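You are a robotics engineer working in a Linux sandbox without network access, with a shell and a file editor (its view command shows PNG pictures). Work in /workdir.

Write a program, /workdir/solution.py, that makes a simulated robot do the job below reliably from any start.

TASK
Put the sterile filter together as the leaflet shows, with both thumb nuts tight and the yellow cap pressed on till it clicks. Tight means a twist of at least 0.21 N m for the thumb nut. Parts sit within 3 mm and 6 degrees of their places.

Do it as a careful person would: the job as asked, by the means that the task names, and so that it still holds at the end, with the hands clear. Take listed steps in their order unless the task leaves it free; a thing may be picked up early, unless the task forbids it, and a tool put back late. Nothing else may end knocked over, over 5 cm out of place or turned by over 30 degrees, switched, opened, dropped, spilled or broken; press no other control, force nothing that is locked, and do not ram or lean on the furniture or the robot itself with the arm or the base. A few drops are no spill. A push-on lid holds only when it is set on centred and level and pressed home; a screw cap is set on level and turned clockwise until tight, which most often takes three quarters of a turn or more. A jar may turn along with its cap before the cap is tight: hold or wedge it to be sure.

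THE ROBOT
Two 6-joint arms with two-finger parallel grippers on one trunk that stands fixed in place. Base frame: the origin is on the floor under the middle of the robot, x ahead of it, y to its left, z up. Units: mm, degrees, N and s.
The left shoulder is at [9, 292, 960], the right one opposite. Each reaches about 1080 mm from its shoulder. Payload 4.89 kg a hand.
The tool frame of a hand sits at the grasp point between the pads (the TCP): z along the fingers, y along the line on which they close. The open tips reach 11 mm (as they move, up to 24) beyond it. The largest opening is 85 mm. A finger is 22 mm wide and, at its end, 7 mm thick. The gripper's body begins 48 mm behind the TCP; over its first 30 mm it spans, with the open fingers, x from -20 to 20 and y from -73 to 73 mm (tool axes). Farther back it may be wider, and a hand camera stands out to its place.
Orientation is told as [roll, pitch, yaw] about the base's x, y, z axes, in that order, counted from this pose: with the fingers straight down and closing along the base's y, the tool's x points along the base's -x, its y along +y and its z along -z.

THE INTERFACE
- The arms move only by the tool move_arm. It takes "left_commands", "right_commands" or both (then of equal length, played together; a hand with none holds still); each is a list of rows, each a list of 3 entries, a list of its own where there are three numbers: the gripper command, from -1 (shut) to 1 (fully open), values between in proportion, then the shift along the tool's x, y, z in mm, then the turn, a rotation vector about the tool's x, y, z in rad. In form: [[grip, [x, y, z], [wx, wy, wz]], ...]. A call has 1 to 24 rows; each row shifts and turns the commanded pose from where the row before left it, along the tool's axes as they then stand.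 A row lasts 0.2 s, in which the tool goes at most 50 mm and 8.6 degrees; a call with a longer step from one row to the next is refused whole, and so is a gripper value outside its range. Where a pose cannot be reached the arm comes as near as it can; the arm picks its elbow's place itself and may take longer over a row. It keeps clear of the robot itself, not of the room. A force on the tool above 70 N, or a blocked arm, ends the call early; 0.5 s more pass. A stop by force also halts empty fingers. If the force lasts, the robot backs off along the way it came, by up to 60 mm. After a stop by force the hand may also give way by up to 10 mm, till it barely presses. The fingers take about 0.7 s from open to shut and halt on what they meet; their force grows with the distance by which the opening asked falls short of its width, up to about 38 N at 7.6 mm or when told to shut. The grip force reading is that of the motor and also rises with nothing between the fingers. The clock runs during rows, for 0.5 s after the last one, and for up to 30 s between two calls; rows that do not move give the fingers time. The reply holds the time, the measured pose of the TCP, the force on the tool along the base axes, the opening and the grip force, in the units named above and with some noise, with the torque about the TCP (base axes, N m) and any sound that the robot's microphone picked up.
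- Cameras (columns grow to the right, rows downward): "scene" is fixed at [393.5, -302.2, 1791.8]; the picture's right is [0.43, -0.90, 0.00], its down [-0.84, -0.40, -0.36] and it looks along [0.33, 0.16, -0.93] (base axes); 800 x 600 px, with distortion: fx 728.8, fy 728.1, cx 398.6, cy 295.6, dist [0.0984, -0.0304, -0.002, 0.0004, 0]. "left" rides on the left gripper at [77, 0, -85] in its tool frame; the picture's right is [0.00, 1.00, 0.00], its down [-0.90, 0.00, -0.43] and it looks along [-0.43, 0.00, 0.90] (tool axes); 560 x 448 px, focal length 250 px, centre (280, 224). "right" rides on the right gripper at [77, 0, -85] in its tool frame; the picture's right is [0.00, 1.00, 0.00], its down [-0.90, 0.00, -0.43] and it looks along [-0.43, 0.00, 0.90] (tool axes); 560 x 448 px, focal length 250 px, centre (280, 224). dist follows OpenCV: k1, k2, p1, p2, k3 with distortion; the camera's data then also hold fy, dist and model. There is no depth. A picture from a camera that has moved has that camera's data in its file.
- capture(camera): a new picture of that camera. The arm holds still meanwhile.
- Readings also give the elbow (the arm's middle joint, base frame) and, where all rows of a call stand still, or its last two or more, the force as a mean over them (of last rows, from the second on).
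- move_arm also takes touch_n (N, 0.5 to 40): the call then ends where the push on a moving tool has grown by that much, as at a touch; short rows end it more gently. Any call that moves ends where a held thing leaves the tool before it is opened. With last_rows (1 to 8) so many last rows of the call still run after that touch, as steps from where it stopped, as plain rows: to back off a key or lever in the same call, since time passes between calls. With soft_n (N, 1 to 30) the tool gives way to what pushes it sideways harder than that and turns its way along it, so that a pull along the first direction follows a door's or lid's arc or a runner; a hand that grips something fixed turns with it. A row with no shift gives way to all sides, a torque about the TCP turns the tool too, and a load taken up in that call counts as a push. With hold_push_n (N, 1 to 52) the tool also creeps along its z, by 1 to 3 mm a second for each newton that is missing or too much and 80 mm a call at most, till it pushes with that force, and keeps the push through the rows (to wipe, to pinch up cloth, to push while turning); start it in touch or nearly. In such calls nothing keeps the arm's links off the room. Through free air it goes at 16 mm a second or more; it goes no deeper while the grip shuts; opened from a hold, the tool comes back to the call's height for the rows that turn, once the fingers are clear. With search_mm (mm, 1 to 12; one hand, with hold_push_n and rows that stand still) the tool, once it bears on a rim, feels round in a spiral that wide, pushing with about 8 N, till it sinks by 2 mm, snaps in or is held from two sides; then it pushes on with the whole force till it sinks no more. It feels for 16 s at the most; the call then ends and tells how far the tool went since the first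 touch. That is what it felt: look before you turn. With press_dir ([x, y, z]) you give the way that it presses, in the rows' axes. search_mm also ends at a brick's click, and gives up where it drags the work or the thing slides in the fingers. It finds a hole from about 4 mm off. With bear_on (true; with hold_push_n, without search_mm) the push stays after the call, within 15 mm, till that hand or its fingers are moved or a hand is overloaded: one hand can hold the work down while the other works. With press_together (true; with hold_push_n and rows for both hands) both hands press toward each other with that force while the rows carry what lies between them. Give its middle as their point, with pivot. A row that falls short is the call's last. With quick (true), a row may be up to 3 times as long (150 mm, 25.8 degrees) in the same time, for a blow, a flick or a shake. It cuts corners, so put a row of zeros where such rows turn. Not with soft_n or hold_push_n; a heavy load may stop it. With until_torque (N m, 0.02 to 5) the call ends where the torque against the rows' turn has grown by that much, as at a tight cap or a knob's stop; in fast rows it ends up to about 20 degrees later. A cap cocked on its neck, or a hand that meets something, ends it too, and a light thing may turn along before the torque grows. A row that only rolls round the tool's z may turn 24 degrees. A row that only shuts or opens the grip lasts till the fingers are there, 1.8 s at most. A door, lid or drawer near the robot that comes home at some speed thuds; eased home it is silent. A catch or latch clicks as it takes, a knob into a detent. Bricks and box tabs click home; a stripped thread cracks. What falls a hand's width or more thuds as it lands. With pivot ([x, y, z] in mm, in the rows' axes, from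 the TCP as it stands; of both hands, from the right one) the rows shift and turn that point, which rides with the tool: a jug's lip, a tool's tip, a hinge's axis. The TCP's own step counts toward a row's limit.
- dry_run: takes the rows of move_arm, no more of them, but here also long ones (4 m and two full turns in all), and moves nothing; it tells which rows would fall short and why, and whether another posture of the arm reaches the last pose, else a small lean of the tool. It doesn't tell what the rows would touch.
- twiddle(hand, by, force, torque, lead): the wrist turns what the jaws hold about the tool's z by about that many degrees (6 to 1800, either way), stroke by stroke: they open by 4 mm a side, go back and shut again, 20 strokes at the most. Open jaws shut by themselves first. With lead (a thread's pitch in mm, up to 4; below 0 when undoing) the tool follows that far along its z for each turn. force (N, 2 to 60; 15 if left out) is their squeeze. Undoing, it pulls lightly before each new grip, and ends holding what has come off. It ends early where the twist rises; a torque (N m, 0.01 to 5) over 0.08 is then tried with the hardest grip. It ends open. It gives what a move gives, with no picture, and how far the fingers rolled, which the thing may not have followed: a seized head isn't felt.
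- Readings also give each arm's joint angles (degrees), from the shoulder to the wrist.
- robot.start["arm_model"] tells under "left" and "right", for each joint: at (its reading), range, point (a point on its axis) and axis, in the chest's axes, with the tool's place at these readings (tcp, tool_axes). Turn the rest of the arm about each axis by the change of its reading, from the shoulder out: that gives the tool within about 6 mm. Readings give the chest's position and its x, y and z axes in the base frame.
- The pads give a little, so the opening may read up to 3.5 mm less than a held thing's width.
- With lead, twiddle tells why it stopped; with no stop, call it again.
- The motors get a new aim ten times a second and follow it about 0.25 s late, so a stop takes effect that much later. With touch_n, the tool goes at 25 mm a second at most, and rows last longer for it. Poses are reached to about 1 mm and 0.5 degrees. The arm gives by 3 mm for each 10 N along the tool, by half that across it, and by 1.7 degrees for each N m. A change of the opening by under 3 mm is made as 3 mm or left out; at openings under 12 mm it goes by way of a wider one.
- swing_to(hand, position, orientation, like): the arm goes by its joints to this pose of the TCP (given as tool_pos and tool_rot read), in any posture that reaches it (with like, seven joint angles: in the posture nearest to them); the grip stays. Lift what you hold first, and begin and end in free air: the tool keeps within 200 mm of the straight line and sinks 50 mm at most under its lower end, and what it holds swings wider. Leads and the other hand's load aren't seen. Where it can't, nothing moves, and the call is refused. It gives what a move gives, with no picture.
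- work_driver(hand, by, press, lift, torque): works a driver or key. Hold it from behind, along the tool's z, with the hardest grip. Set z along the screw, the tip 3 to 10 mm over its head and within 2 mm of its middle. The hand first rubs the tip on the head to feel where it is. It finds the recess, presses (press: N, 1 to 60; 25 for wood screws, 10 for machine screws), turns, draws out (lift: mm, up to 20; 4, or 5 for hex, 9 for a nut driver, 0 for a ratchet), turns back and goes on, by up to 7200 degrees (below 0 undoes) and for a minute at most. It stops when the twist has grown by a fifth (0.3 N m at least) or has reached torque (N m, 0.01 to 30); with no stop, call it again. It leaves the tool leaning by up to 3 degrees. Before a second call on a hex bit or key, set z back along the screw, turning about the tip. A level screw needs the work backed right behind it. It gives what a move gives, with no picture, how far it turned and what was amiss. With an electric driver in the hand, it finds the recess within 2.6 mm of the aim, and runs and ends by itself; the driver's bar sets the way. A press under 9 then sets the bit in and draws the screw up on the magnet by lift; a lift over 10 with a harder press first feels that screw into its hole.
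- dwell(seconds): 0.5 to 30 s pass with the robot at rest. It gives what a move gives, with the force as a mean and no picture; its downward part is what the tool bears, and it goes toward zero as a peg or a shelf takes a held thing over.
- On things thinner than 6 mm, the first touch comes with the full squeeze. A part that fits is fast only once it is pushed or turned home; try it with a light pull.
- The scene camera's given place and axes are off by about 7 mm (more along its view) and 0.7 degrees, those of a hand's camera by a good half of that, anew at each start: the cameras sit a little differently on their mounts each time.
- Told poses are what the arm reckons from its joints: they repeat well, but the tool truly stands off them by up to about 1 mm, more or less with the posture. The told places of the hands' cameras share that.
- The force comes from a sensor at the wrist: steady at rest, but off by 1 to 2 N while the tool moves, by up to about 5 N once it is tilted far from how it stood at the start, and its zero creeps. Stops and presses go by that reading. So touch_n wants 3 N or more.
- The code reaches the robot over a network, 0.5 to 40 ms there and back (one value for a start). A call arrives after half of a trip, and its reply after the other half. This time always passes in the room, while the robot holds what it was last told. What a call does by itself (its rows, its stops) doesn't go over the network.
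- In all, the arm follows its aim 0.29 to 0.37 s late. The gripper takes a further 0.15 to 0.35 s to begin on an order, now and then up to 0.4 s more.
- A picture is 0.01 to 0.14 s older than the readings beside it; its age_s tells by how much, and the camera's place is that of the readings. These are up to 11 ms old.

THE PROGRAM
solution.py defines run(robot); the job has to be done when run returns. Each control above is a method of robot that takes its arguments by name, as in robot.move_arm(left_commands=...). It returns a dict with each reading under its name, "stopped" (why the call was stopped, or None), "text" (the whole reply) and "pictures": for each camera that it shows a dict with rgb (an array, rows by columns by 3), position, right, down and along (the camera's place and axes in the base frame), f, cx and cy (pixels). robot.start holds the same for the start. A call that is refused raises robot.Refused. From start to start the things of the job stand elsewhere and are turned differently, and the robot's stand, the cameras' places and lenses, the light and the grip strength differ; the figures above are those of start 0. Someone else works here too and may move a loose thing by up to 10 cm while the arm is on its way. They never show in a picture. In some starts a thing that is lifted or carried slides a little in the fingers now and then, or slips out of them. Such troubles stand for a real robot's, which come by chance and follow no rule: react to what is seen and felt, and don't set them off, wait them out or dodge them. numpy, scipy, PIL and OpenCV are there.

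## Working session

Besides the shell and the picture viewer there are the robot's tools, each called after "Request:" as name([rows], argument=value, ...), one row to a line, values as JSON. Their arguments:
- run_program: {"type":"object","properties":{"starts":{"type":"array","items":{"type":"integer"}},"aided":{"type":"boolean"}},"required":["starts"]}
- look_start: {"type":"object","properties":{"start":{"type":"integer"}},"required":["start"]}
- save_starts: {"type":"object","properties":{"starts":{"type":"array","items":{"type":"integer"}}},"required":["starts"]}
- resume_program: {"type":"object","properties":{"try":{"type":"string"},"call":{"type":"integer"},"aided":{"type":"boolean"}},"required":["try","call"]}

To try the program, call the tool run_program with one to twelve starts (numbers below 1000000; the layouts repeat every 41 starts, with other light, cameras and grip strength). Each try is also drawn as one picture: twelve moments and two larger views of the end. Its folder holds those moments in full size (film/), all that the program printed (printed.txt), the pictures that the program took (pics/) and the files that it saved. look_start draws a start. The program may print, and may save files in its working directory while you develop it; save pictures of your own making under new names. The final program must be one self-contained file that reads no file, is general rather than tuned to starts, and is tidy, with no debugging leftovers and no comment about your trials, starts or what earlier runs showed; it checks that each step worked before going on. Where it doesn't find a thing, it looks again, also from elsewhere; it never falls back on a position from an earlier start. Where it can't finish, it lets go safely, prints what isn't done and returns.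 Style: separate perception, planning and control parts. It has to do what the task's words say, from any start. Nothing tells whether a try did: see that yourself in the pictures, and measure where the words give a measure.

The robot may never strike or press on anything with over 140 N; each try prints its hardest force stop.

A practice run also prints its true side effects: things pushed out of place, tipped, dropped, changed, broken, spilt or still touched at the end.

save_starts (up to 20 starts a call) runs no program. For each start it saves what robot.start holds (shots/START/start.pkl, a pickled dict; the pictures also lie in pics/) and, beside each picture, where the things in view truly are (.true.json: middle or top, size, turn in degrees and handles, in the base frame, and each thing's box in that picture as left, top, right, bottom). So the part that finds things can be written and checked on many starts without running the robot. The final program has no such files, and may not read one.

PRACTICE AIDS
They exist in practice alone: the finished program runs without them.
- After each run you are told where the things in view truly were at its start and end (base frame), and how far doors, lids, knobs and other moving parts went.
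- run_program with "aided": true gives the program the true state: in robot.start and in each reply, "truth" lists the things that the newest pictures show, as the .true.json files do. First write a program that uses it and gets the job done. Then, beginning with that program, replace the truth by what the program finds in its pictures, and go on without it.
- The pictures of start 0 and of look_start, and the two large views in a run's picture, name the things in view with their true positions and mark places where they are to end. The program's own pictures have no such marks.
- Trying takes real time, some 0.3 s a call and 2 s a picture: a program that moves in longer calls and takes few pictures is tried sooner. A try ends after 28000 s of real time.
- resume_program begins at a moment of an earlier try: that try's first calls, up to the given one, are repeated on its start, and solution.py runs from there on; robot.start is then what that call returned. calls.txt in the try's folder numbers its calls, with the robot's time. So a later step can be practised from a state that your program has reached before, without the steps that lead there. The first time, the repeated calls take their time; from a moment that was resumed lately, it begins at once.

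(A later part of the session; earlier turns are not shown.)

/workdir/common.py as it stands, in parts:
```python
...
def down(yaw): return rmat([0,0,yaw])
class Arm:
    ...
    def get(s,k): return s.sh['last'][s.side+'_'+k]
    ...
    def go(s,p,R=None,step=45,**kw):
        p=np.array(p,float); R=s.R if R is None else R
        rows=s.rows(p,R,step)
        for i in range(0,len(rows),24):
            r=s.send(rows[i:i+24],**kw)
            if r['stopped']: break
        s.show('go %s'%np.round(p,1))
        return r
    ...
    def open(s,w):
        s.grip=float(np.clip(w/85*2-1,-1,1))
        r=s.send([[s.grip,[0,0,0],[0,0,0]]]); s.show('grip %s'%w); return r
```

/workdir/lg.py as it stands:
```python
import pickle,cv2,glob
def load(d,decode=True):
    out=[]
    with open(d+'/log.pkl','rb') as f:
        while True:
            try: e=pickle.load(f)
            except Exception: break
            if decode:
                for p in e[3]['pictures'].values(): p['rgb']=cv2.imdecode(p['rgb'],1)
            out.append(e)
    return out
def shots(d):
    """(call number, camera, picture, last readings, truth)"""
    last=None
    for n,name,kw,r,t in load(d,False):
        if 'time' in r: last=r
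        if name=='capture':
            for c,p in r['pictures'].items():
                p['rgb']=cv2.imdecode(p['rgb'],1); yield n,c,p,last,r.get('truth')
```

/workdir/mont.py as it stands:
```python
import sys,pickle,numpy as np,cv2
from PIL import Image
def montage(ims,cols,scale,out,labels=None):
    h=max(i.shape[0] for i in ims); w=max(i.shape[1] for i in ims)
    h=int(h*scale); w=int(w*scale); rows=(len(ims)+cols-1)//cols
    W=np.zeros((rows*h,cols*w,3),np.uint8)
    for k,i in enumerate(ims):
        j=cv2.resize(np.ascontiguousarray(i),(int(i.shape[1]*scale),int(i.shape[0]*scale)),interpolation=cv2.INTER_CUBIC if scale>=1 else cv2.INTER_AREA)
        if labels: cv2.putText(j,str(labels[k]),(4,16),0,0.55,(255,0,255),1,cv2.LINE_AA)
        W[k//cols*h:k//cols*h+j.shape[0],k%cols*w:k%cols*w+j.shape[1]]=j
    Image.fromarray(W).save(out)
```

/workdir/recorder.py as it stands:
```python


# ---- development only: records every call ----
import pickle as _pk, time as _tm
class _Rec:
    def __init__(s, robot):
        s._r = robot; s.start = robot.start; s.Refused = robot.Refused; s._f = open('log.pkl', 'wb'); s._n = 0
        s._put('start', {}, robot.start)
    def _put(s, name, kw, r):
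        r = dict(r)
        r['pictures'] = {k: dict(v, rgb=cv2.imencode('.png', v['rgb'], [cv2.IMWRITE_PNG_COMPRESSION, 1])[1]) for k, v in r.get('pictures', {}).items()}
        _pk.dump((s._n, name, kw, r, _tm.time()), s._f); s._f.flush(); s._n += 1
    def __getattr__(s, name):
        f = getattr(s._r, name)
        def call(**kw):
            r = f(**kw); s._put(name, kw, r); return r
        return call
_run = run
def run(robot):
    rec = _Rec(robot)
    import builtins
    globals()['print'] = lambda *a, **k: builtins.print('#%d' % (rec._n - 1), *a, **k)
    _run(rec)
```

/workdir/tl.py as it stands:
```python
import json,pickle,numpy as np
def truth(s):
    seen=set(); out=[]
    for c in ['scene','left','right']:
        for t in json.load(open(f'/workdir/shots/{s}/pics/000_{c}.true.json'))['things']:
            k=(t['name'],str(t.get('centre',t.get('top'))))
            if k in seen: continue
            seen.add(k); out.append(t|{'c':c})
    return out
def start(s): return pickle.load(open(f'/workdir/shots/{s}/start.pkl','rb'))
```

View /workdir/start0/pics/000_scene.png

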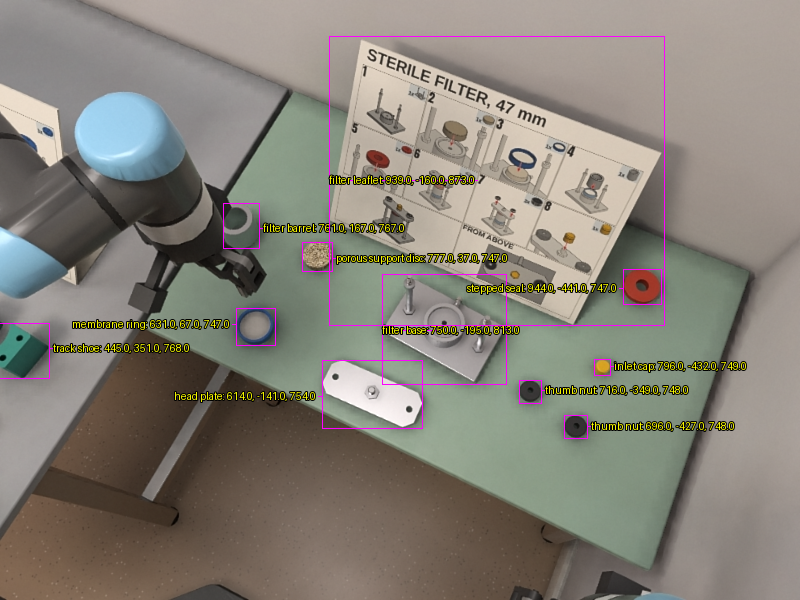

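```bash
cd /workdir && cat > tmp/v1.py <<'E'
import sys; sys.path.insert(0,'/workdir')
from lg import *; from mont import montage
ims=[];lab=[]
for d in ['runs/009_start6','runs/010_start63']:
    for n,c,p,last,t in shots(d): ims.append(p['rgb']); lab.append(d[-7:]+c+str(n))
    e=load(d); ims.append(cv2.resize(e[0][3]['pictures']['scene']['rgb'],(560,420))); lab.append('scene')
montage(ims,3,1.0,'tmp/m.png',lab)
print({k:v for k,v in p.items() if k!='rgb'}); print(t); print(last.keys())
print({k:v for k,v in e[0][3]['pictures']['scene'].items() if k!='rgb'})
print(e[0][3]['arm_model'])
E
python3 tmp/v1.py; cat cal0.py cal1.py
```

```text
{'position': array([ 734.3, -212.8, 1117.4]), 'right': array([-0.0063,  1.    ,  0.0035]), 'down': array([0.8336, 0.0033, 0.5524]), 'along': array([ 0.5523,  0.0063, -0.8336]), 'f': 250.0, 'cx': 280.0, 'cy': 224.0, 'age_s': 0.119}
[{'name': 'filter base', 'centre': [891.0, -159.0, 813.0], 'size': [160.0, 103.0, 147.0], 'yaw': -174.0, 'tilt': 0, 'foot_top_z': [740.0, 887.0]}, {'name': 'porous support disc', 'centre': [928.0, 27.0, 747.0], 'size': [46.0, 46.0, 14.0], 'yaw': 2.0, 'tilt': 0, 'foot_top_z': [740.0, 754.0]}, {'name': 'membrane ring', 'centre': [712.0, -61.0, 747.0], 'size': [56.0, 56.0, 14.0], 'yaw': 62.0, 'tilt': 0, 'foot_top_z': [740.0, 754.0]}, {'name': 'filter barrel', 'centre': [790.0, 30.0, 767.0], 'size': [56.0, 56.0, 55.0], 'yaw': -86.0, 'tilt': 0, 'foot_top_z': [740.0, 795.0]}, {'name': 'stepped seal', 'centre': [922.0, -314.0, 747.0], 'size': [54.0, 54.0, 14.0], 'yaw': 34.0, 'tilt': 0, 'foot_top_z': [740.0, 754.0]}, {'name': 'head plate', 'centre': [757.0, -218.0, 754.0], 'size': [148.0, 56.0, 28.0], 'yaw': -91.0, 'tilt': 0, 'foot_top_z': [740.0, 768.0]}, {'name': 'thumb nut', 'centre': [823.0, -525.0, 748.0], 'size':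 [30.0, 30.0, 16.0], 'yaw': 44.0, 'tilt': 0, 'foot_top_z': [740.0, 756.0]}, {'name': 'thumb nut', 'centre': [943.0, -555.0, 748.0], 'size': [30.0, 30.0, 16.0], 'yaw': -116.0, 'tilt': 0, 'foot_top_z': [740.0, 756.0]}, {'name': 'inlet cap', 'centre': [767.0, -418.0, 749.0], 'size': [20.0, 20.0, 18.0], 'yaw': 70.0, 'tilt': 0, 'foot_top_z': [740.0, 758.0]}, {'name': 'star nut', 'centre': [438.0, 365.0, 748.0], 'size': [32.0, 28.0, 17.0], 'yaw': 90.0, 'tilt': 0, 'foot_top_z': [740.0, 757.0]}, {'name': 'retaining cap', 'centre': [490.0, 295.0, 747.0], 'size': [22.0, 22.0, 14.0], 'yaw': 90.0, 'tilt': 0, 'foot_top_z': [740.0, 753.0]}, {'name': 'star nut', 'centre': [510.0, 365.0, 748.0], 'size': [32.0, 28.0, 17.0], 'yaw': 90.0, 'tilt': 0, 'foot_top_z': [740.0, 757.0]}, {'name': 'track shoe', 'centre': [595.0, 301.0, 768.0], 'size': [38.0, 58.0, 56.0], 'yaw': -95.0, 'tilt': 0, 'foot_top_z': [740.0, 796.0]}, {'name': 'track shoe', 'centre': [594.0, 379.0, 768.0], 'size': [38.0, 58.0, 56.0], 'yaw': -86.0, 'tilt': 0, 'foot_top_z': [740.0, 796.0]}, {'name': 'filter leaflet', 'centre': [1095.0, -209.0, 873.0], 'size': [420.0, 193.0, 265.0], 'yaw': -90.0, 'tilt': 0, 'foot_top_z': [740.0, 1005.0]}, {'name': 'pump drive', 'centre': [565.0, 510.0, 811.0], 'size': [170.0, 120.0, 142.0], 'yaw': -90.0, 'tilt': 0, 'foot_top_z': [740.0, 882.0]}]
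dict_keys(['stopped', 'text', 'time', 'left_tool_pos', 'left_tool_rot', 'left_force', 'left_torque', 'left_width', 'left_grasp_force', 'left_joint angles', 'left_elbow', 'right_tool_pos', 'right_tool_rot', 'right_force', 'right_torque', 'right_width', 'right_grasp_force', 'right_joint angles', 'right_elbow', "left joints allow a turn about the tool's z of", "right joints allow a turn about the tool's z of", 'chest position', 'chest axes', 'truth', 'pictures'])
{'position': array([ 266.8, -382.3, 2053.4]), 'right': array([ 0.2419, -0.9703,  0.    ]), 'down': array([-0.8794, -0.2193, -0.4226]), 'along': array([ 0.41  ,  0.1022, -0.9063]), 'f': 803.8, 'cx': 398.6, 'cy': 295.6, 'fy': 803.0, 'dist': array([ 0.0984, -0.0304, -0.002 ,  0.0004,  0.    ]), 'model': 'radial', 'age_s': 0.108}
{'left': {'at': [25.84, 30.69, 0.0, 71.43, 102.17, 89.99, 25.85], 'range': [[-170.0, 170.0], [-95.0, 112.0], [0.0, 0.0], [2.0, 164.0], [-66.0, 273.0], [-170.0, 170.0], [-175.0, 175.0]], 'point': [[60.0, 420.0, 0.0], [-0.1, 295.8, 0.0], [-0.1, 295.8, 0.0], [252.2, 319.2, 365.5], [597.1, 152.1, 283.2], [541.8, 37.8, 283.2], [631.9, -5.8, 183.3]], 'axis': [[0.0, 0.0, -1.0], [0.4358, 0.9, 0.0], [0.0, 0.0, 0.0], [0.4358, 0.9, 0.0], [-0.4358, -0.9, 0.0], [0.9, -0.4358, 0.0009], [-0.0007, 0.0005, 1.0]], 'slides': [False, False, False, False, False, False, False], 'tcp': [632.0, -5.9, 41.2], 'tool_axes': [[-1.0, -0.0003, -0.0007], [-0.0003, 1.0, -0.0005], [0.0007, -0.0005, -1.0]]}, 'right': {'at': [-23.18, -14.43, 0.0, 109.34, 94.91, 89.97, -23.23], 'range': [[-170.0, 170.0], [-95.0, 112.0], [0.0, 0.0], [2.0, 164.0], [-66.0, 273.0], [-170.0, 170.0], [-175.0, 175.0]], 'point': [[60.0, -420.0, 0.0], [114.3, -293.1, 0.0], [114.3, -293.1, 0.0], [-34.6, -371.9, 411.6], [324.5, -525.6, 378.0], [374.4, -408.9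, 378.0], [466.4, -448.2, 278.0]], 'axis': [[0.0, 0.0, 1.0], [0.3937, 0.9193, 0.0], [0.0, 0.0, 0.0], [0.3937, 0.9193, 0.0], [-0.3937, -0.9193, 0.0], [-0.9193, 0.3937, 0.0], [0.0002, 0.0005, -1.0]], 'slides': [False, False, False, False, False, False, False], 'tcp': [466.4, -448.1, 136.0], 'tool_axes': [[-1.0, -0.0008, -0.0002], [-0.0008, 1.0, 0.0005], [0.0002, 0.0005, -1.0]]}}
from mont import *
from common import rmat
from scipy.spatial.transform import Rotation as Rot
from scipy.optimize import least_squares
from scipy import ndimage as ndi
np.set_printoptions(precision=2,suppress=True,linewidth=160)
def pose(p,c=np.zeros(6)):
    R=np.array([p['right'],p['down'],p['along']]).T; U,_,V=np.linalg.svd(R); R=U@V
    return np.array(p['position'])+R@c[:3], R@Rot.from_rotvec(np.radians(c[3:6])).as_matrix()
def proj(p,X,c=np.zeros(6)):
    o,R=pose(p,c); q=(np.asarray(X)-o)@R; f=p['f']*(1+(c[6] if len(c)>6 else 0))
    xy=q[...,:2]/q[...,2:]
    if len(c)>7: xy=xy*(1+c[7]*(xy**2).sum(-1,keepdims=True))
    return xy*f+[p['cx'],p['cy']]
def dot(p,uv,rad,win=12):
    g=p['rgb'].astype(np.float32).mean(2); lg=np.log(g+5)
    d=ndi.gaussian_filter(lg,rad*1.6)-ndi.gaussian_filter(lg,rad*0.6)
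    u,v=np.round(uv).astype(int)
    if min(u,v)<win+8 or u>550-win or v>440-win: return None
    s=d[v-win:v+win+1,u-win:u+win+1]; j,i=np.unravel_index(s.argmax(),s.shape); c=np.array([u-win+i,v-win+j],float)
    yy,xx=np.mgrid[:448,:560]
    for _ in range(3):
        r=np.hypot(xx-c[0],yy-c[1]); bg=np.median(g[(r>rad+2.5)&(r<rad+4.5)]); lo=g[r<rad].min()
        w=np.clip(((bg-g)/(bg-lo)-0.25)/0.5,0,1)*(r<rad+3); c=np.array([(w*xx).sum(),(w*yy).sum()])/w.sum()
    return c
if __name__=='__main__':
    L=pickle.load(open('runs/006_start0/log.pkl','rb'))
    B=[l for l in L if l[0].startswith('base')]
    for l in B[:3]:
        R=rmat(l[2]['right_tool_rot']); o,Rc=pose(l[1]); print((o-l[2]['right_tool_pos'])@R,(R.T@Rc).round(4).tolist())
    X=np.array([743.5,-194.4,772]); obs=[]
    for l in B:
        p=l[1]; o,R=pose(p); z=((X-o)@R)[2]
        obs.append((p,dot(p,proj(p,X),3*250/z)))
    for n in (6,7,8):
        f=lambda x:np.concatenate([proj(p,x[:3],x[3:])-uv for p,uv in obs])
        s=least_squares(f,np.r_[X,np.zeros(n)]); print(s.x.round(3).tolist(),np.sqrt((s.fun**2).mean())); print(np.sqrt(np.diag(np.linalg.inv(s.jac.T@s.jac)))*np.sqrt((s.fun**2).mean()))
        if n==6: print(s.fun.reshape(-1,2).T); np.save('tmp/cal0.npy',s.x)
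from cal0 import *
a=np.arcsin(0.4305); RC=np.array([[0,1,0],[-np.cos(a),0,-np.sin(a)],[-np.sin(a),0,np.cos(a)]]).T
def rigid(l,h='right'):
    p=dict(l[1]); o,Rc=pose(p); R=Rc@RC.T
    p['position']=np.array(l[2][h+'_tool_pos'])+R@[77,0,-83.6]; return p
if __name__=='__main__':
    L=pickle.load(open('runs/006_start0/log.pkl','rb'))
    B=[l for l in L if l[0].startswith('base')]
    X=np.array([748.5,-195.4,779]); obs=[]
    for l in B:
        p=rigid(l); o,R=pose(p); z=((X-o)@R)[2]
        obs.append((p,dot(p,proj(p,X),3*250/z)))
    for sel in (range(22),range(13),range(16)):
        f=lambda x:np.concatenate([proj(obs[i][0],x[:3],x[3:])-obs[i][1] for i in sel]+[0.1*(x[2:3]-779)/2])
        s=least_squares(f,np.r_[X,np.zeros(6)]); print(s.x.round(3).tolist(),np.sqrt((s.fun**2).mean())); print(np.sqrt(np.diag(np.linalg.inv(s.jac.T@s.jac)))*np.sqrt((s.fun**2).mean()))
        print(s.fun[:-1].reshape(-1,2).T)
        if len(sel)==22: np.save('tmp/cal1.npy',s.x)
```

View /workdir/tmp/m.png

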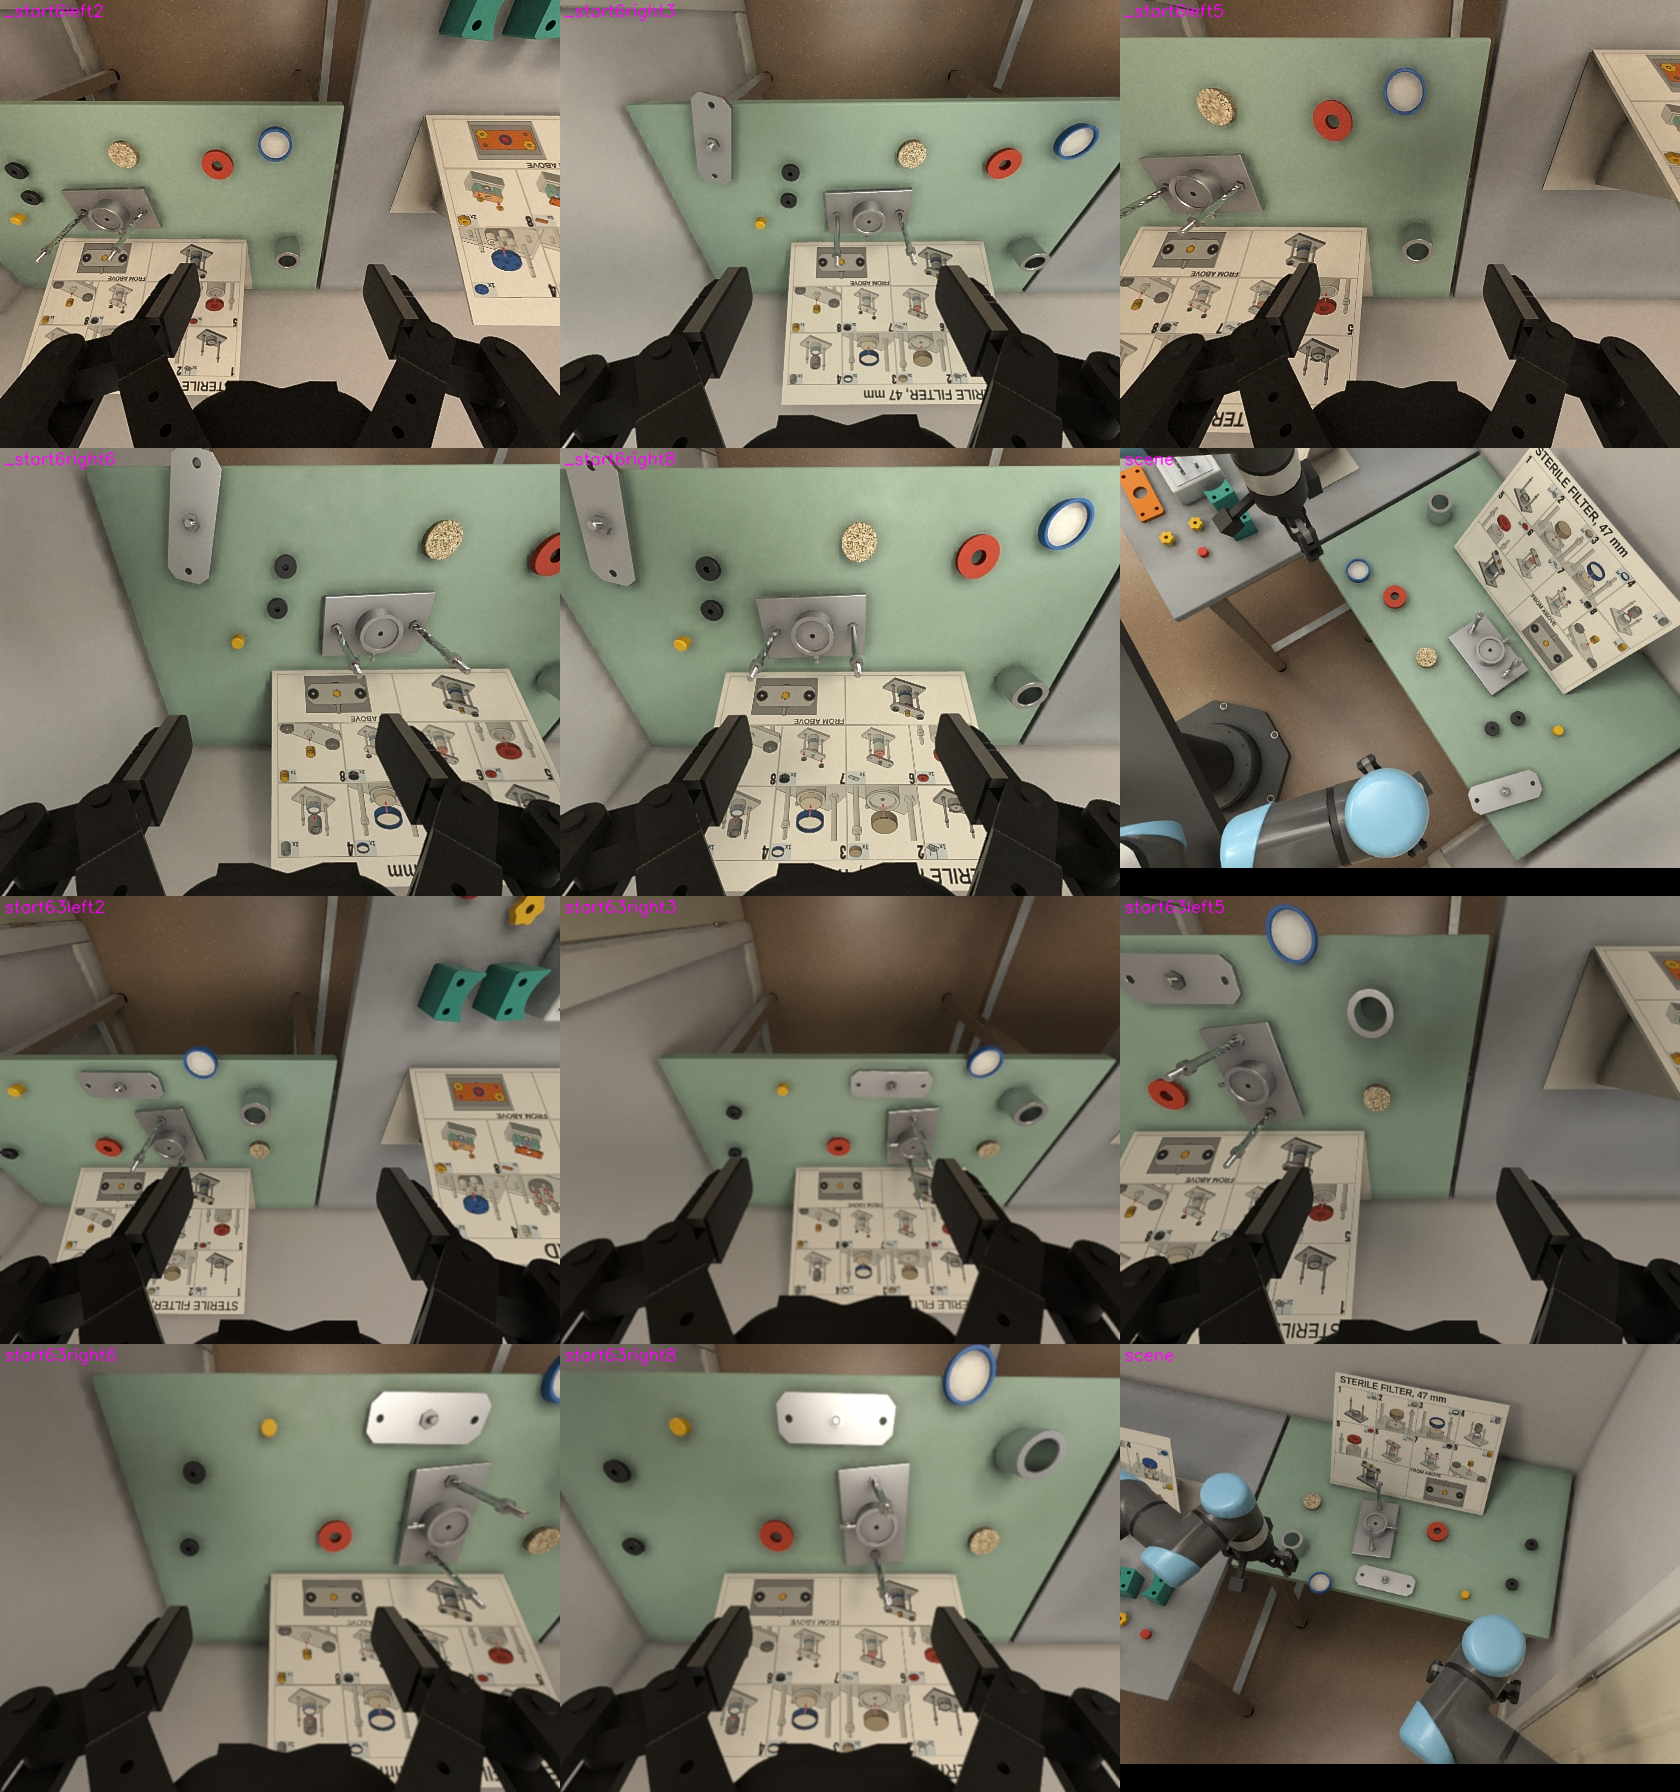

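```bash
cd /workdir && cat > tmp/v2.py <<'E'
import sys; sys.path.insert(0,'/workdir')
import pickle
from mont import montage
ims=[];lab=[]
for d in ['runs/007_start0','runs/008_start0']:
    L=pickle.load(open(d+'/log.pkl','rb'))
    for l in L:
        print(l[0],l[2]['right_tool_pos'],l[2]['right_tool_rot'],l[2]['right_width'])
        if any(k in l[0] for k in ('lifted','over','placed')): ims.append(l[1]['rgb']); lab.append(l[0])
print(len(ims))
montage(ims[:20],4,0.8,'tmp/m.png',lab)
E
python3 tmp/v2.py
```

```text
porous support disc above [777.1, 36.6, 810.4] [-0.2, 0.1, 0.0] 62.3
porous support disc between [777.2, 36.8, 765.5] [-0.1, 0.0, 0.0] 61.9
porous support disc gripped [777.2, 36.9, 765.7] [-0.1, 0.0, 0.0] 45.6
porous support disc lifted [776.6, 35.3, 825.6] [-0.1, 0.1, 0.0] 45.6
porous support disc over [748.6, -195.5, 818.0] [0.0, 0.1, -59.9] 45.6
porous support disc down [748.5, -195.5, 805.9] [0.0, 0.1, -59.9] 45.6
porous support disc pushed [748.4, -196.9, 806.1] [0.6, 0.3, -58.9] 45.6
porous support disc placed [748.2, -197.0, 845.6] [0.6, 0.3, -58.9] 58.5
membrane ring above [631.7, 67.4, 807.3] [0.2, 0.1, 0.1] 72.6
membrane ring between [631.6, 66.0, 762.0] [0.2, 0.1, 0.1] 72.6
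membrane ring gripped [631.5, 66.0, 762.2] [-0.3, -0.1, 0.1] 55.1
membrane ring lifted [631.3, 66.0, 822.9] [-0.3, -0.1, 0.1] 55.1
membrane ring over [748.9, -195.9, 821.4] [0.2, -0.2, -60.0] 55.1
membrane ring down [748.5, -195.9, 810.5] [0.1, -0.2, -60.0] 55.1
membrane ring pushed [750.8, -194.5, 809.5] [-0.7, -0.4, -58.9] 54.3
membrane ring placed [751.2, -194.3, 849.3] [-0.7, -0.4, -58.9] 67.6
filter barrel above [762.2, 166.6, 825.1] [0.0, 0.1, 0.0] 79.4
filter barrel between [760.8, 166.0, 789.4] [-0.1, 0.2, 0.0] 79.4
filter barrel gripped [760.8, 166.1, 789.5] [-0.1, 0.2, 0.0] 54.7
filter barrel lifted [699.4, 99.8, 849.9] [-0.1, 0.2, 0.0] 54.7
filter barrel over [748.1, -195.1, 858.5] [-0.1, -0.1, -60.1] 54.7
filter barrel down [748.5, -194.9, 846.4] [-0.1, -0.1, -60.1] 54.7
filter barrel pushed [750.8, -197.0, 845.7] [0.3, 0.1, -60.9] 54.0
filter barrel placed [750.0, -197.6, 883.1] [0.1, 0.1, -60.0] 68.0
stepped seal far [944.1, -436.2, 811.4] [0.2, 11.9, 89.9] 70.7
stepped seal far gripped [944.1, -437.1, 766.3] [-0.3, 11.8, 89.8] 47.9
stepped seal staged [630.1, -305.8, 822.8] [-0.2, 12.0, 89.9] 69.9
stepped seal above [855.2, -449.0, 824.1] [-2.0, 3.9, 28.4] 69.9
stepped seal between [876.5, -447.6, 818.7] [-2.6, 2.9, 24.3] 69.9
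stepped seal gripped [876.1, -447.5, 817.9] [-2.6, 2.9, 24.3] 47.9
stepped seal lifted [882.7, -448.5, 818.9] [-2.8, 3.0, 24.7] 47.9
stepped seal over [748.1, -196.1, 886.6] [-0.2, 0.0, -60.0] 47.9
stepped seal down [748.2, -195.8, 873.2] [-0.2, 0.0, -60.0] 47.9
stepped seal pushed [746.9, -193.7, 872.5] [0.1, -0.1, -59.9] 48.3
stepped seal placed [746.3, -193.2, 908.4] [0.0, -0.2, -60.4] 66.1
head plate above [614.8, -141.1, 806.1] [-0.2, 0.1, -88.4] 71.8
head plate between [614.1, -141.5, 760.8] [0.2, 0.0, -88.7] 71.8
head plate gripped [614.0, -141.4, 760.9] [0.2, 0.0, -88.2] 55.9
head plate lifted [614.2, -141.1, 821.1] [0.2, 0.0, -88.2] 55.9
head plate over [748.5, -195.7, 911.9] [-0.1, -0.4, -94.2] 55.9
head plate down [748.3, -195.4, 888.1] [-0.1, -0.2, -94.2] 55.9
head plate pushed [749.3, -194.3, 883.4] [-0.1, -1.8, -94.8] 55.9
head plate placed [749.4, -194.7, 922.8] [0.0, -1.8, -94.8] 68.4
thumb nut above [695.7, -426.9, 813.9] [-0.1, 0.1, -60.0] 46.4
thumb nut between [695.8, -427.7, 768.4] [-0.1, -0.3, -60.0] 46.4
thumb nut gripped [695.7, -427.6, 768.3] [-0.1, -0.3, -60.0] 29.6
thumb nut lifted [695.9, -426.3, 828.2] [-0.1, -0.3, -60.0] 29.6
thumb nut over [744.0, -255.3, 919.8] [-0.2, 0.0, -0.1] 29.6
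thumb nut down [744.5, -255.4, 908.8] [-0.2, 0.0, -0.1] 29.3
thumb nut turned [744.3, -255.3, 907.9] [-0.7, -0.4, 0.4] 44.1
thumb nut turned [744.3, -255.2, 906.3] [-0.7, -0.5, 0.4] 44.1
thumb nut turned [743.8, -255.5, 904.2] [-0.5, -0.5, 0.6] 44.1
thumb nut turned [743.7, -255.6, 904.2] [-0.3, -0.9, -25.4] 44.1
thumb nut placed [743.6, -255.6, 944.5] [-0.3, -1.0, -25.4] 41.0
thumb nut above [715.6, -349.7, 813.8] [-0.2, -0.1, -60.2] 46.0
thumb nut between [715.8, -349.1, 768.3] [0.0, -0.1, -60.1] 46.0
thumb nut gripped [715.7, -348.8, 768.3] [0.0, 0.4, -60.2] 29.3
thumb nut lifted [715.5, -349.1, 829.3] [0.1, 0.4, -60.2] 29.3
thumb nut over [753.2, -136.5, 919.6] [0.0, 0.4, 0.0] 29.3
thumb nut down [752.8, -135.8, 908.3] [0.0, 0.4, 0.1] 29.3
thumb nut turned [754.6, -135.3, 907.9] [0.0, 0.1, -137.8] 29.3
thumb nut turned [753.2, -136.2, 905.1] [0.0, 0.0, -137.6] 29.3
thumb nut turned [753.4, -135.9, 902.6] [-0.1, 0.0, -137.8] 29.6
thumb nut turned [753.4, -135.8, 900.3] [-0.1, -0.2, -138.0] 30.0
thumb nut turned [753.4, -135.8, 897.8] [0.0, 0.0, -137.9] 29.6
thumb nut turned [753.2, -135.9, 896.2] [0.0, -0.1, -137.7] 29.3
thumb nut turned [753.4, -135.4, 896.2] [0.0, 0.0, -137.9] 28.9
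thumb nut turned [753.2, -135.9, 896.3] [0.0, -0.1, -138.0] 29.3
thumb nut turned [753.8, -135.4, 896.3] [0.1, 0.1, 18.7] 28.9
thumb nut placed [754.2, -135.7, 936.4] [0.1, 0.0, 19.8] 41.4
inlet cap above [795.8, -432.3, 813.7] [0.1, -0.1, -59.7] 36.1
inlet cap between [796.7, -432.4, 769.9] [-0.2, 0.0, -60.2] 36.1
inlet cap gripped [796.7, -432.3, 769.9] [-0.2, 0.0, -60.2] 20.1
inlet cap lifted [795.7, -432.1, 828.8] [-0.2, 0.1, -60.2] 20.1
inlet cap over [748.3, -195.4, 924.7] [0.3, 0.0, -59.7] 20.1
inlet cap down [748.6, -195.2, 910.5] [0.3, 0.0, -59.7] 20.1
inlet cap pushed [749.0, -195.1, 910.3] [0.4, 0.0, -59.7] 20.1
inlet cap pushed [749.0, -195.2, 909.2] [0.3, -0.1, -59.7] 20.1
inlet cap pushed [749.0, -195.2, 909.1] [0.5, -0.1, -59.6] 20.1
inlet cap pushed [749.2, -195.4, 906.1] [0.5, -0.1, -59.6] 19.8
inlet cap pushed [749.4, -195.7, 902.6] [0.4, -0.1, -59.6] 19.8
inlet cap pushed [749.4, -195.7, 902.5] [0.4, -0.2, -59.6] 19.8
inlet cap placed [749.2, -195.5, 927.0] [0.3, -0.1, -59.6] 32.3
24
```

View /workdir/tmp/m.png

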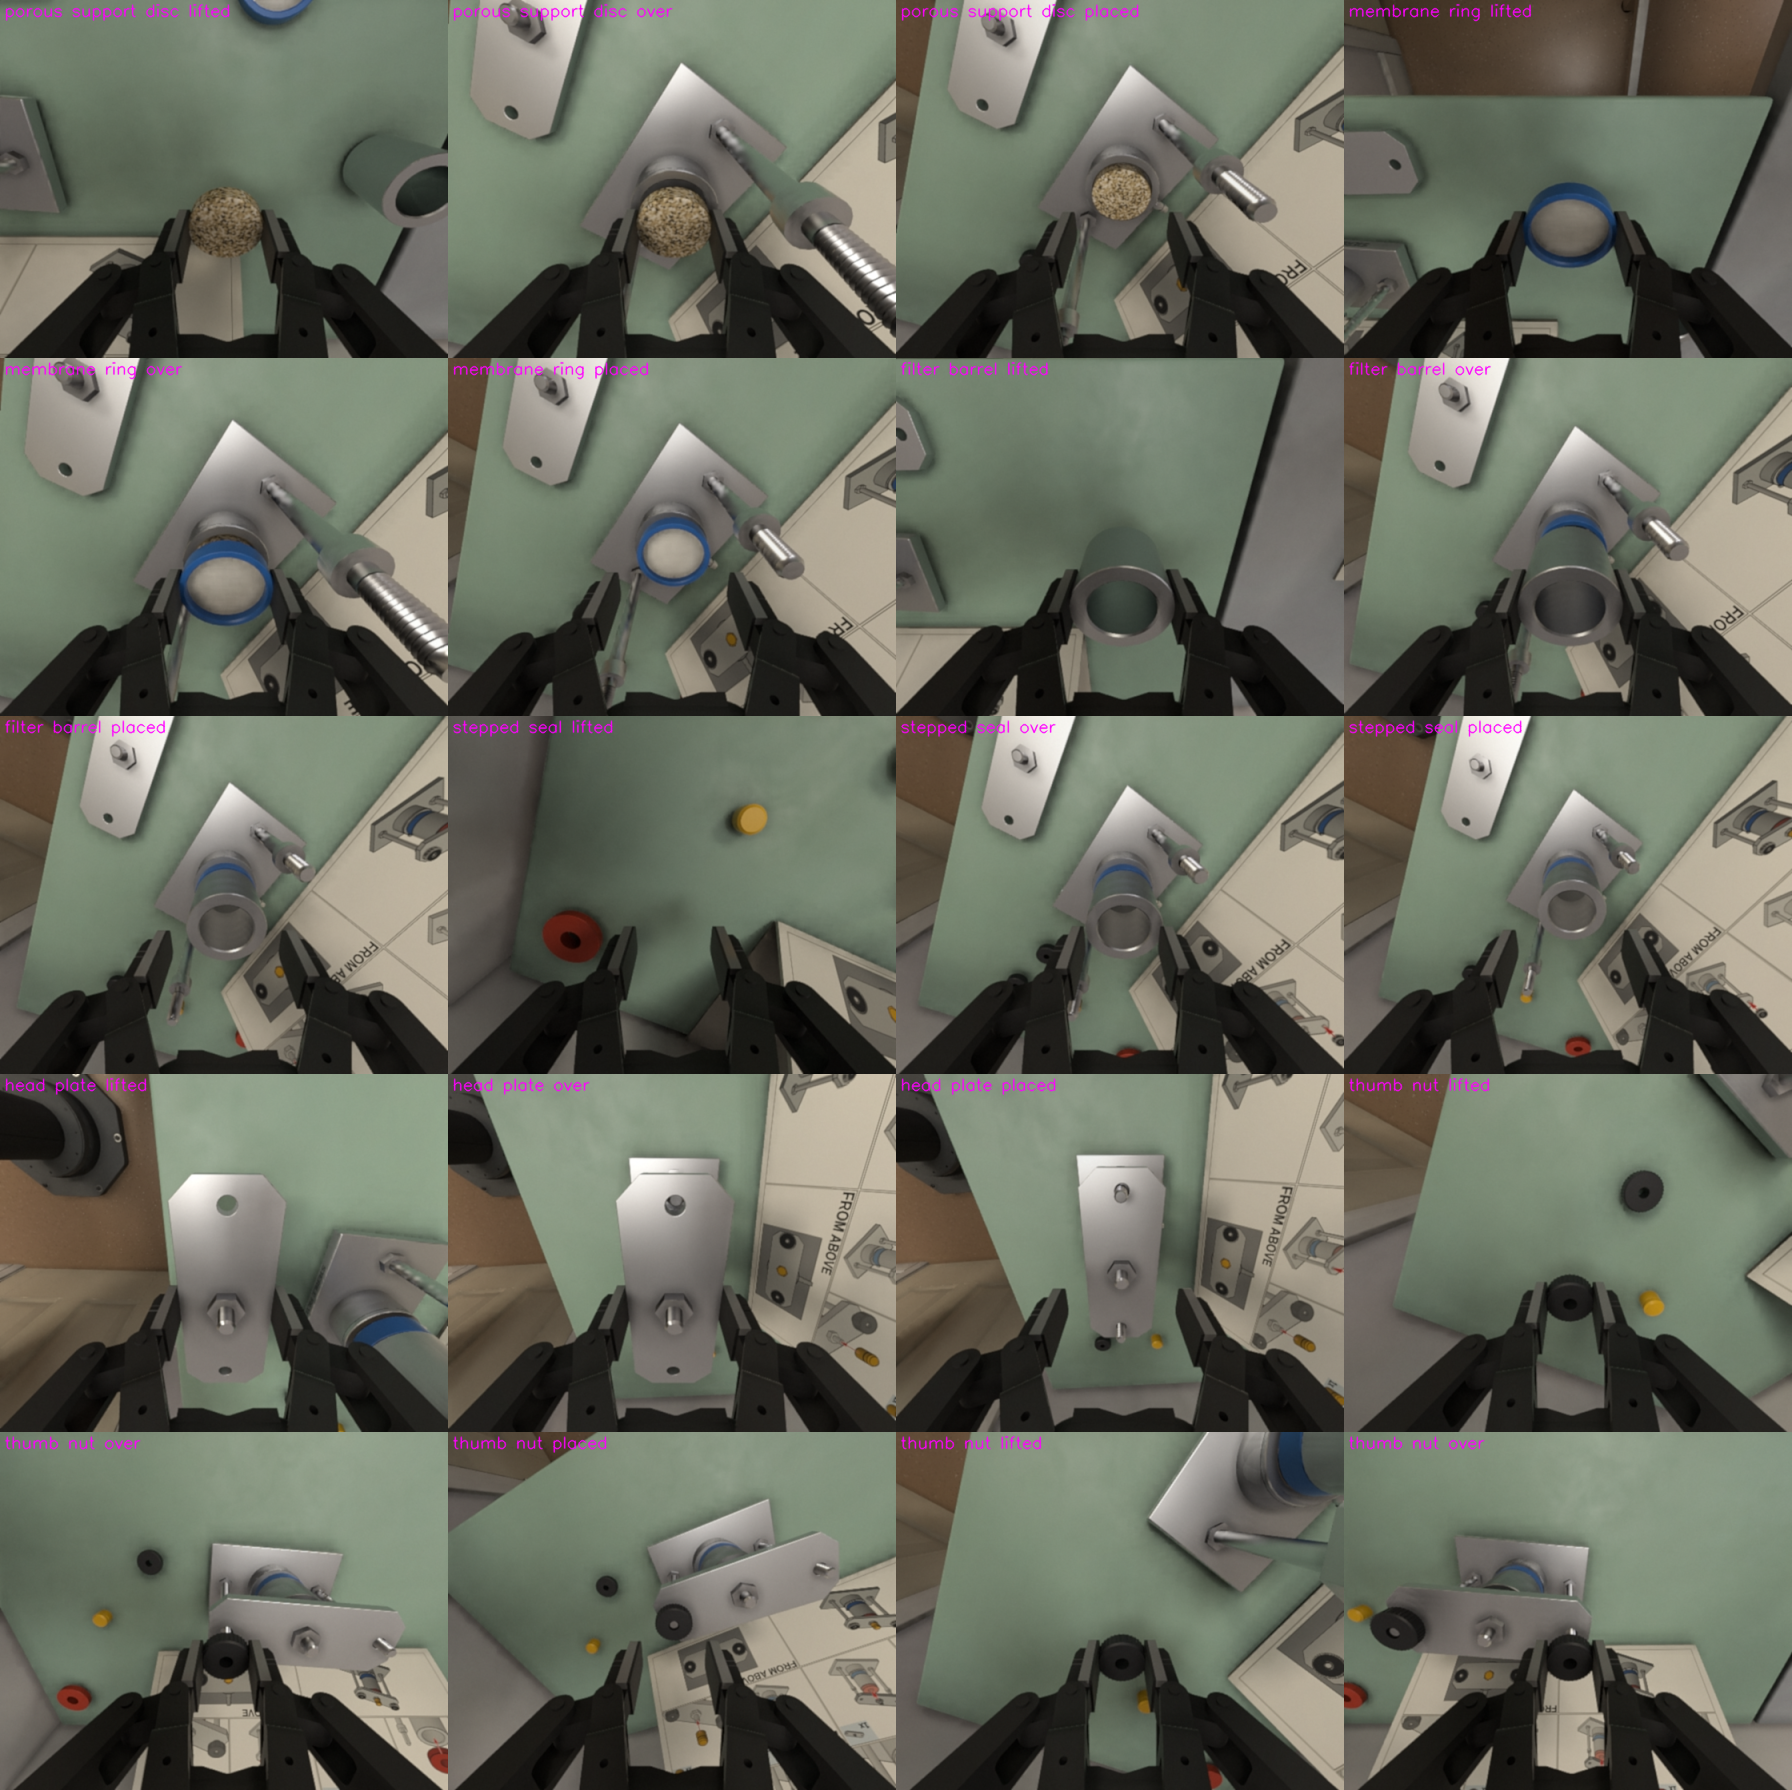

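```bash
cd /workdir && cat > e6.py <<'E'
import cv2
def run(robot):
    sh={'last':robot.start}
    L=Arm(robot,'left',sh); A=Arm(robot,'right',sh)
    L.go([450,330,1060])
    b=[t for t in robot.start['truth'] if t['name']=='filter base'][0]; c=np.array(b['centre'][:2]); yaw=(b['yaw']+90)%180-90+35
    A.go([c[0]-60,c[1],950],down(yaw)); A.open(80); A.go([*c,930]); A.go([*c,785],step=20)
    robot.capture(camera='right')
    A.open(0)
    d=np.array([60,-420])-c; d=d/np.linalg.norm(d)
    for k in range(1,5):
        A.go([*(c+d*16*k),785],step=3)
    robot.capture(camera='right')
    A.open(80); A.go([*(c+d*64),950]); robot.capture(camera='right')
E
cat common.py e6.py recorder.py > solution.py
cat > tmp/lay.py <<'E'
import sys; sys.path.insert(0,'/workdir')
from tl import *
for s in range(30):
    T=truth(s); g=lambda n:[ (t.get('centre',t.get('top')),t.get('yaw')) for t in T if n in t['name']]
    print(s,g('table')+g('bench'),g('pump leaflet'),g('filter leaflet'),g('filter base'))
print(set(t['name'] for s in range(30) for t in truth(s)))
E
python3 tmp/lay.py | sed 's/\.0//g'; ls tmp
```

```text
0 [] [] [([939, -160, 873], -90)] [([750, -195, 813], -95)]
1 [] [] [] [([881, -307, 813], -65)]
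2 [] [] [] [([872, -210, 813], -90)]
3 [] [] [] [([793, -58, 813], 93)]
4 [] [] [] [([863, -289, 813], -95)]
5 [] [] [] [([857, -196, 813], 88)]
6 [] [] [] [([808, -258, 813], -88)]
7 [] [] [] [([855, -181, 813], -89)]
8 [] [] [] [([843, -165, 813], -93)]
9 [] [] [] [([895, -311, 813], 91)]
10 [] [] [] [([858, -171, 813], -92)]
11 [] [] [] [([767, -183, 813], -84)]
12 [] [] [] [([898, -160, 813], -91)]
13 [] [] [] [([778, -207, 813], -93)]
14 [] [] [] [([872, -210, 813], -90)]
15 [] [] [] [([872, -260, 813], -90)]
16 [] [] [] [([813, -211, 813], -80)]
17 [] [] [] [([874, -151, 813], -89)]
18 [] [] [] [([819, -179, 813], -91)]
19 [] [] [] [([766, -181, 813], -82)]
20 [] [] [] [([810, -161, 813], -88)]
21 [] [] [] [([866, -211, 813], -94)]
22 [] [] [] [([891, -159, 813], -174)]
23 [] [] [] [([750, -293, 813], -83)]
24 [] [] [] [([859, -153, 813], -95)]
25 [] [] [] [([904, -113, 813], -93)]
26 [] [] [] [([858, -197, 813], -98)]
27 [] [] [] [([763, -196, 813], -100)]
28 [] [] [] [([867, -122, 813], -83)]
29 [] [] [] [([754, -182, 813], -102)]
{'porous support disc', 'filter barrel', 'door', 'stepped seal', 'filter leaflet', 'track shoe', 'membrane ring', 'head plate', 'star nut', 'filter base', 'retaining cap', 'inlet cap', 'thumb nut'}
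a.png
b.png
cal0.npy
cal1.npy
lay.py
m.png
m0.png
m1.png
m2.png
v1.py
v2.py
```

Request:
run_program(starts=[63], aided=true)

```text
start 63: the program ran to its end; ended at 24 s after 15 calls; force stops 0; side effects: none; picture: runs/011_start63/film.png
truly, at the start (base frame, mm): filter base middle [891.0, -159.0, 813.0], turned -174.0 degrees; porous support disc middle [928.0, 27.0, 747.0], turned 2.0 degrees; membrane ring middle [712.0, -61.0, 747.0], turned 62.0 degrees; filter barrel middle [790.0, 30.0, 767.0], turned -86.0 degrees; stepped seal middle [922.0, -314.0, 747.0], turned 34.0 degrees; head plate middle [757.0, -218.0, 754.0], turned -91.0 degrees; thumb nut middle [823.0, -525.0, 748.0], turned 44.0 degrees; thumb nut middle [943.0, -555.0, 748.0], turned -116.0 degrees; inlet cap middle [767.0, -418.0, 749.0], turned 70.0 degrees; track shoe middle [595.0, 301.0, 768.0], turned -95.0 degrees; door middle [150.0, -672.0, 999.0], turned to 0.0 degrees (shut 0.0, open 100.0); retaining cap middle [490.0, 295.0, 747.0], turned 90.0 degrees; track shoe middle [594.0, 379.0, 768.0], turned -86.0 degrees
truly, at the end (base frame, mm): filter base middle [831.0, -178.0, 813.0], turned -175.0 degrees; porous support disc middle [928.0, 27.0, 747.0], turned 2.0 degrees; membrane ring middle [712.0, -61.0, 747.0], turned 62.0 degrees; filter barrel middle [790.0, 30.0, 767.0], turned -86.0 degrees; stepped seal middle [922.0, -314.0, 747.0], turned 34.0 degrees; head plate middle [726.0, -221.0, 754.0], turned -85.0 degrees; thumb nut middle [823.0, -525.0, 748.0], turned 44.0 degrees; thumb nut middle [943.0, -555.0, 748.0], turned -116.0 degrees; inlet cap middle [767.0, -418.0, 749.0], turned 70.0 degrees; filter leaflet middle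 [1095.0, -209.0, 873.0], turned -90.0 degrees; star nut middle [438.0, 365.0, 748.0], turned 90.0 degrees; retaining cap middle [490.0, 295.0, 747.0], turned 90.0 degrees; star nut middle [510.0, 365.0, 748.0], turned 90.0 degrees; track shoe middle [595.0, 301.0, 768.0], turned -95.0 degrees; track shoe middle [594.0, 379.0, 768.0], turned -86.0 degrees; pump drive middle [565.0, 510.0, 811.0], turned -90.0 degrees
truly, parts that move: door turns from 0 (shut) to 100 (open) degrees: 0 at the start, 0 to 0 on the way, 0 at the end
#1 go [ 450.  330. 1060.] t 2.6 pos [449.2, 329.2, 1059.5] rot [-0.2, -0.2, 0.0] F [-0.1, 0.1, 0.3] T [0.01, -0.03, 0.0] w 85.3 0.1 stop None []
#2 go [ 831. -159.  950.] t 5.7 pos [830.5, -159.5, 949.3] rot [0.2, -0.1, 40.9] F [-0.3, -0.3, 0.2] T [0.04, -0.06, 0.02] w 85.3 0.1 stop None []
#3 grip 80 t 7.0 pos [830.5, -159.6, 949.6] rot [0.1, -0.2, 40.8] F [-0.2, 0.0, 0.2] T [0.0, -0.06, 0.01] w 80.3 0.0 stop None []
#4 go [ 891. -159.  930.] t 8.2 pos [891.5, -158.8, 931.1] rot [0.2, -0.1, 40.8] F [0.0, 0.5, 0.0] T [-0.05, 0.0, 0.02] w 80.3 0.0 stop None []
#5 go [ 891. -159.  785.] t 10.5 pos [891.3, -159.1, 784.0] rot [0.2, -0.1, 40.8] F [0.3, 0.1, 1.0] T [-0.03, 0.02, 0.01] w 80.0 0.1 stop None []
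#7 grip 0 t 12.8 pos [890.8, -157.9, 784.0] rot [0.2, -0.2, 41.0] F [-1.4, 3.5, 1.3] T [-0.34, -0.31, 0.13] w 61.2 33.3 stop None []
#8 go [ 875.7 -163.8  785. ] t 14.7 pos [877.4, -164.7, 783.8] rot [0.0, -0.2, 40.9] F [8.0, -0.6, 0.6] T [0.01, -0.17, -0.12] w 61.2 33.3 stop None []
#9 go [ 860.5 -168.6  785. ] t 16.6 pos [859.4, -169.4, 783.7] rot [0.1, -0.1, 40.9] F [3.2, 1.0, 0.5] T [0.02, 0.28, 0.06] w 61.2 34.4 stop None []
#10 go [ 845.2 -173.4  785. ] t 18.3 pos [845.0, -172.9, 783.8] rot [0.1, -0.2, 40.9] F [5.7, 1.1, -2.5] T [0.25, -0.13, 0.0] w 61.2 34.1 stop None []
#11 go [ 829.9 -178.2  785. ] t 20.3 pos [829.4, -177.9, 784.1] rot [0.1, 0.0, 41.0] F [4.0, 2.1, -5.6] T [-0.01, -0.26, 0.22] w 61.2 33.9 stop None []
#13 grip 80 t 22.3 pos [829.1, -178.1, 784.5] rot [0.1, -0.1, 40.9] F [0.4, -0.3, 0.9] T [0.04, 0.07, 0.02] w 80.0 0.1 stop None []
#14 go [ 829.9 -178.2  950. ] t 23.8 pos [830.2, -177.9, 954.5] rot [0.0, -0.1, 40.9] F [-0.2, 0.3, 0.1] T [-0.05, -0.03, -0.01] w 80.0 0.1 stop None []
```

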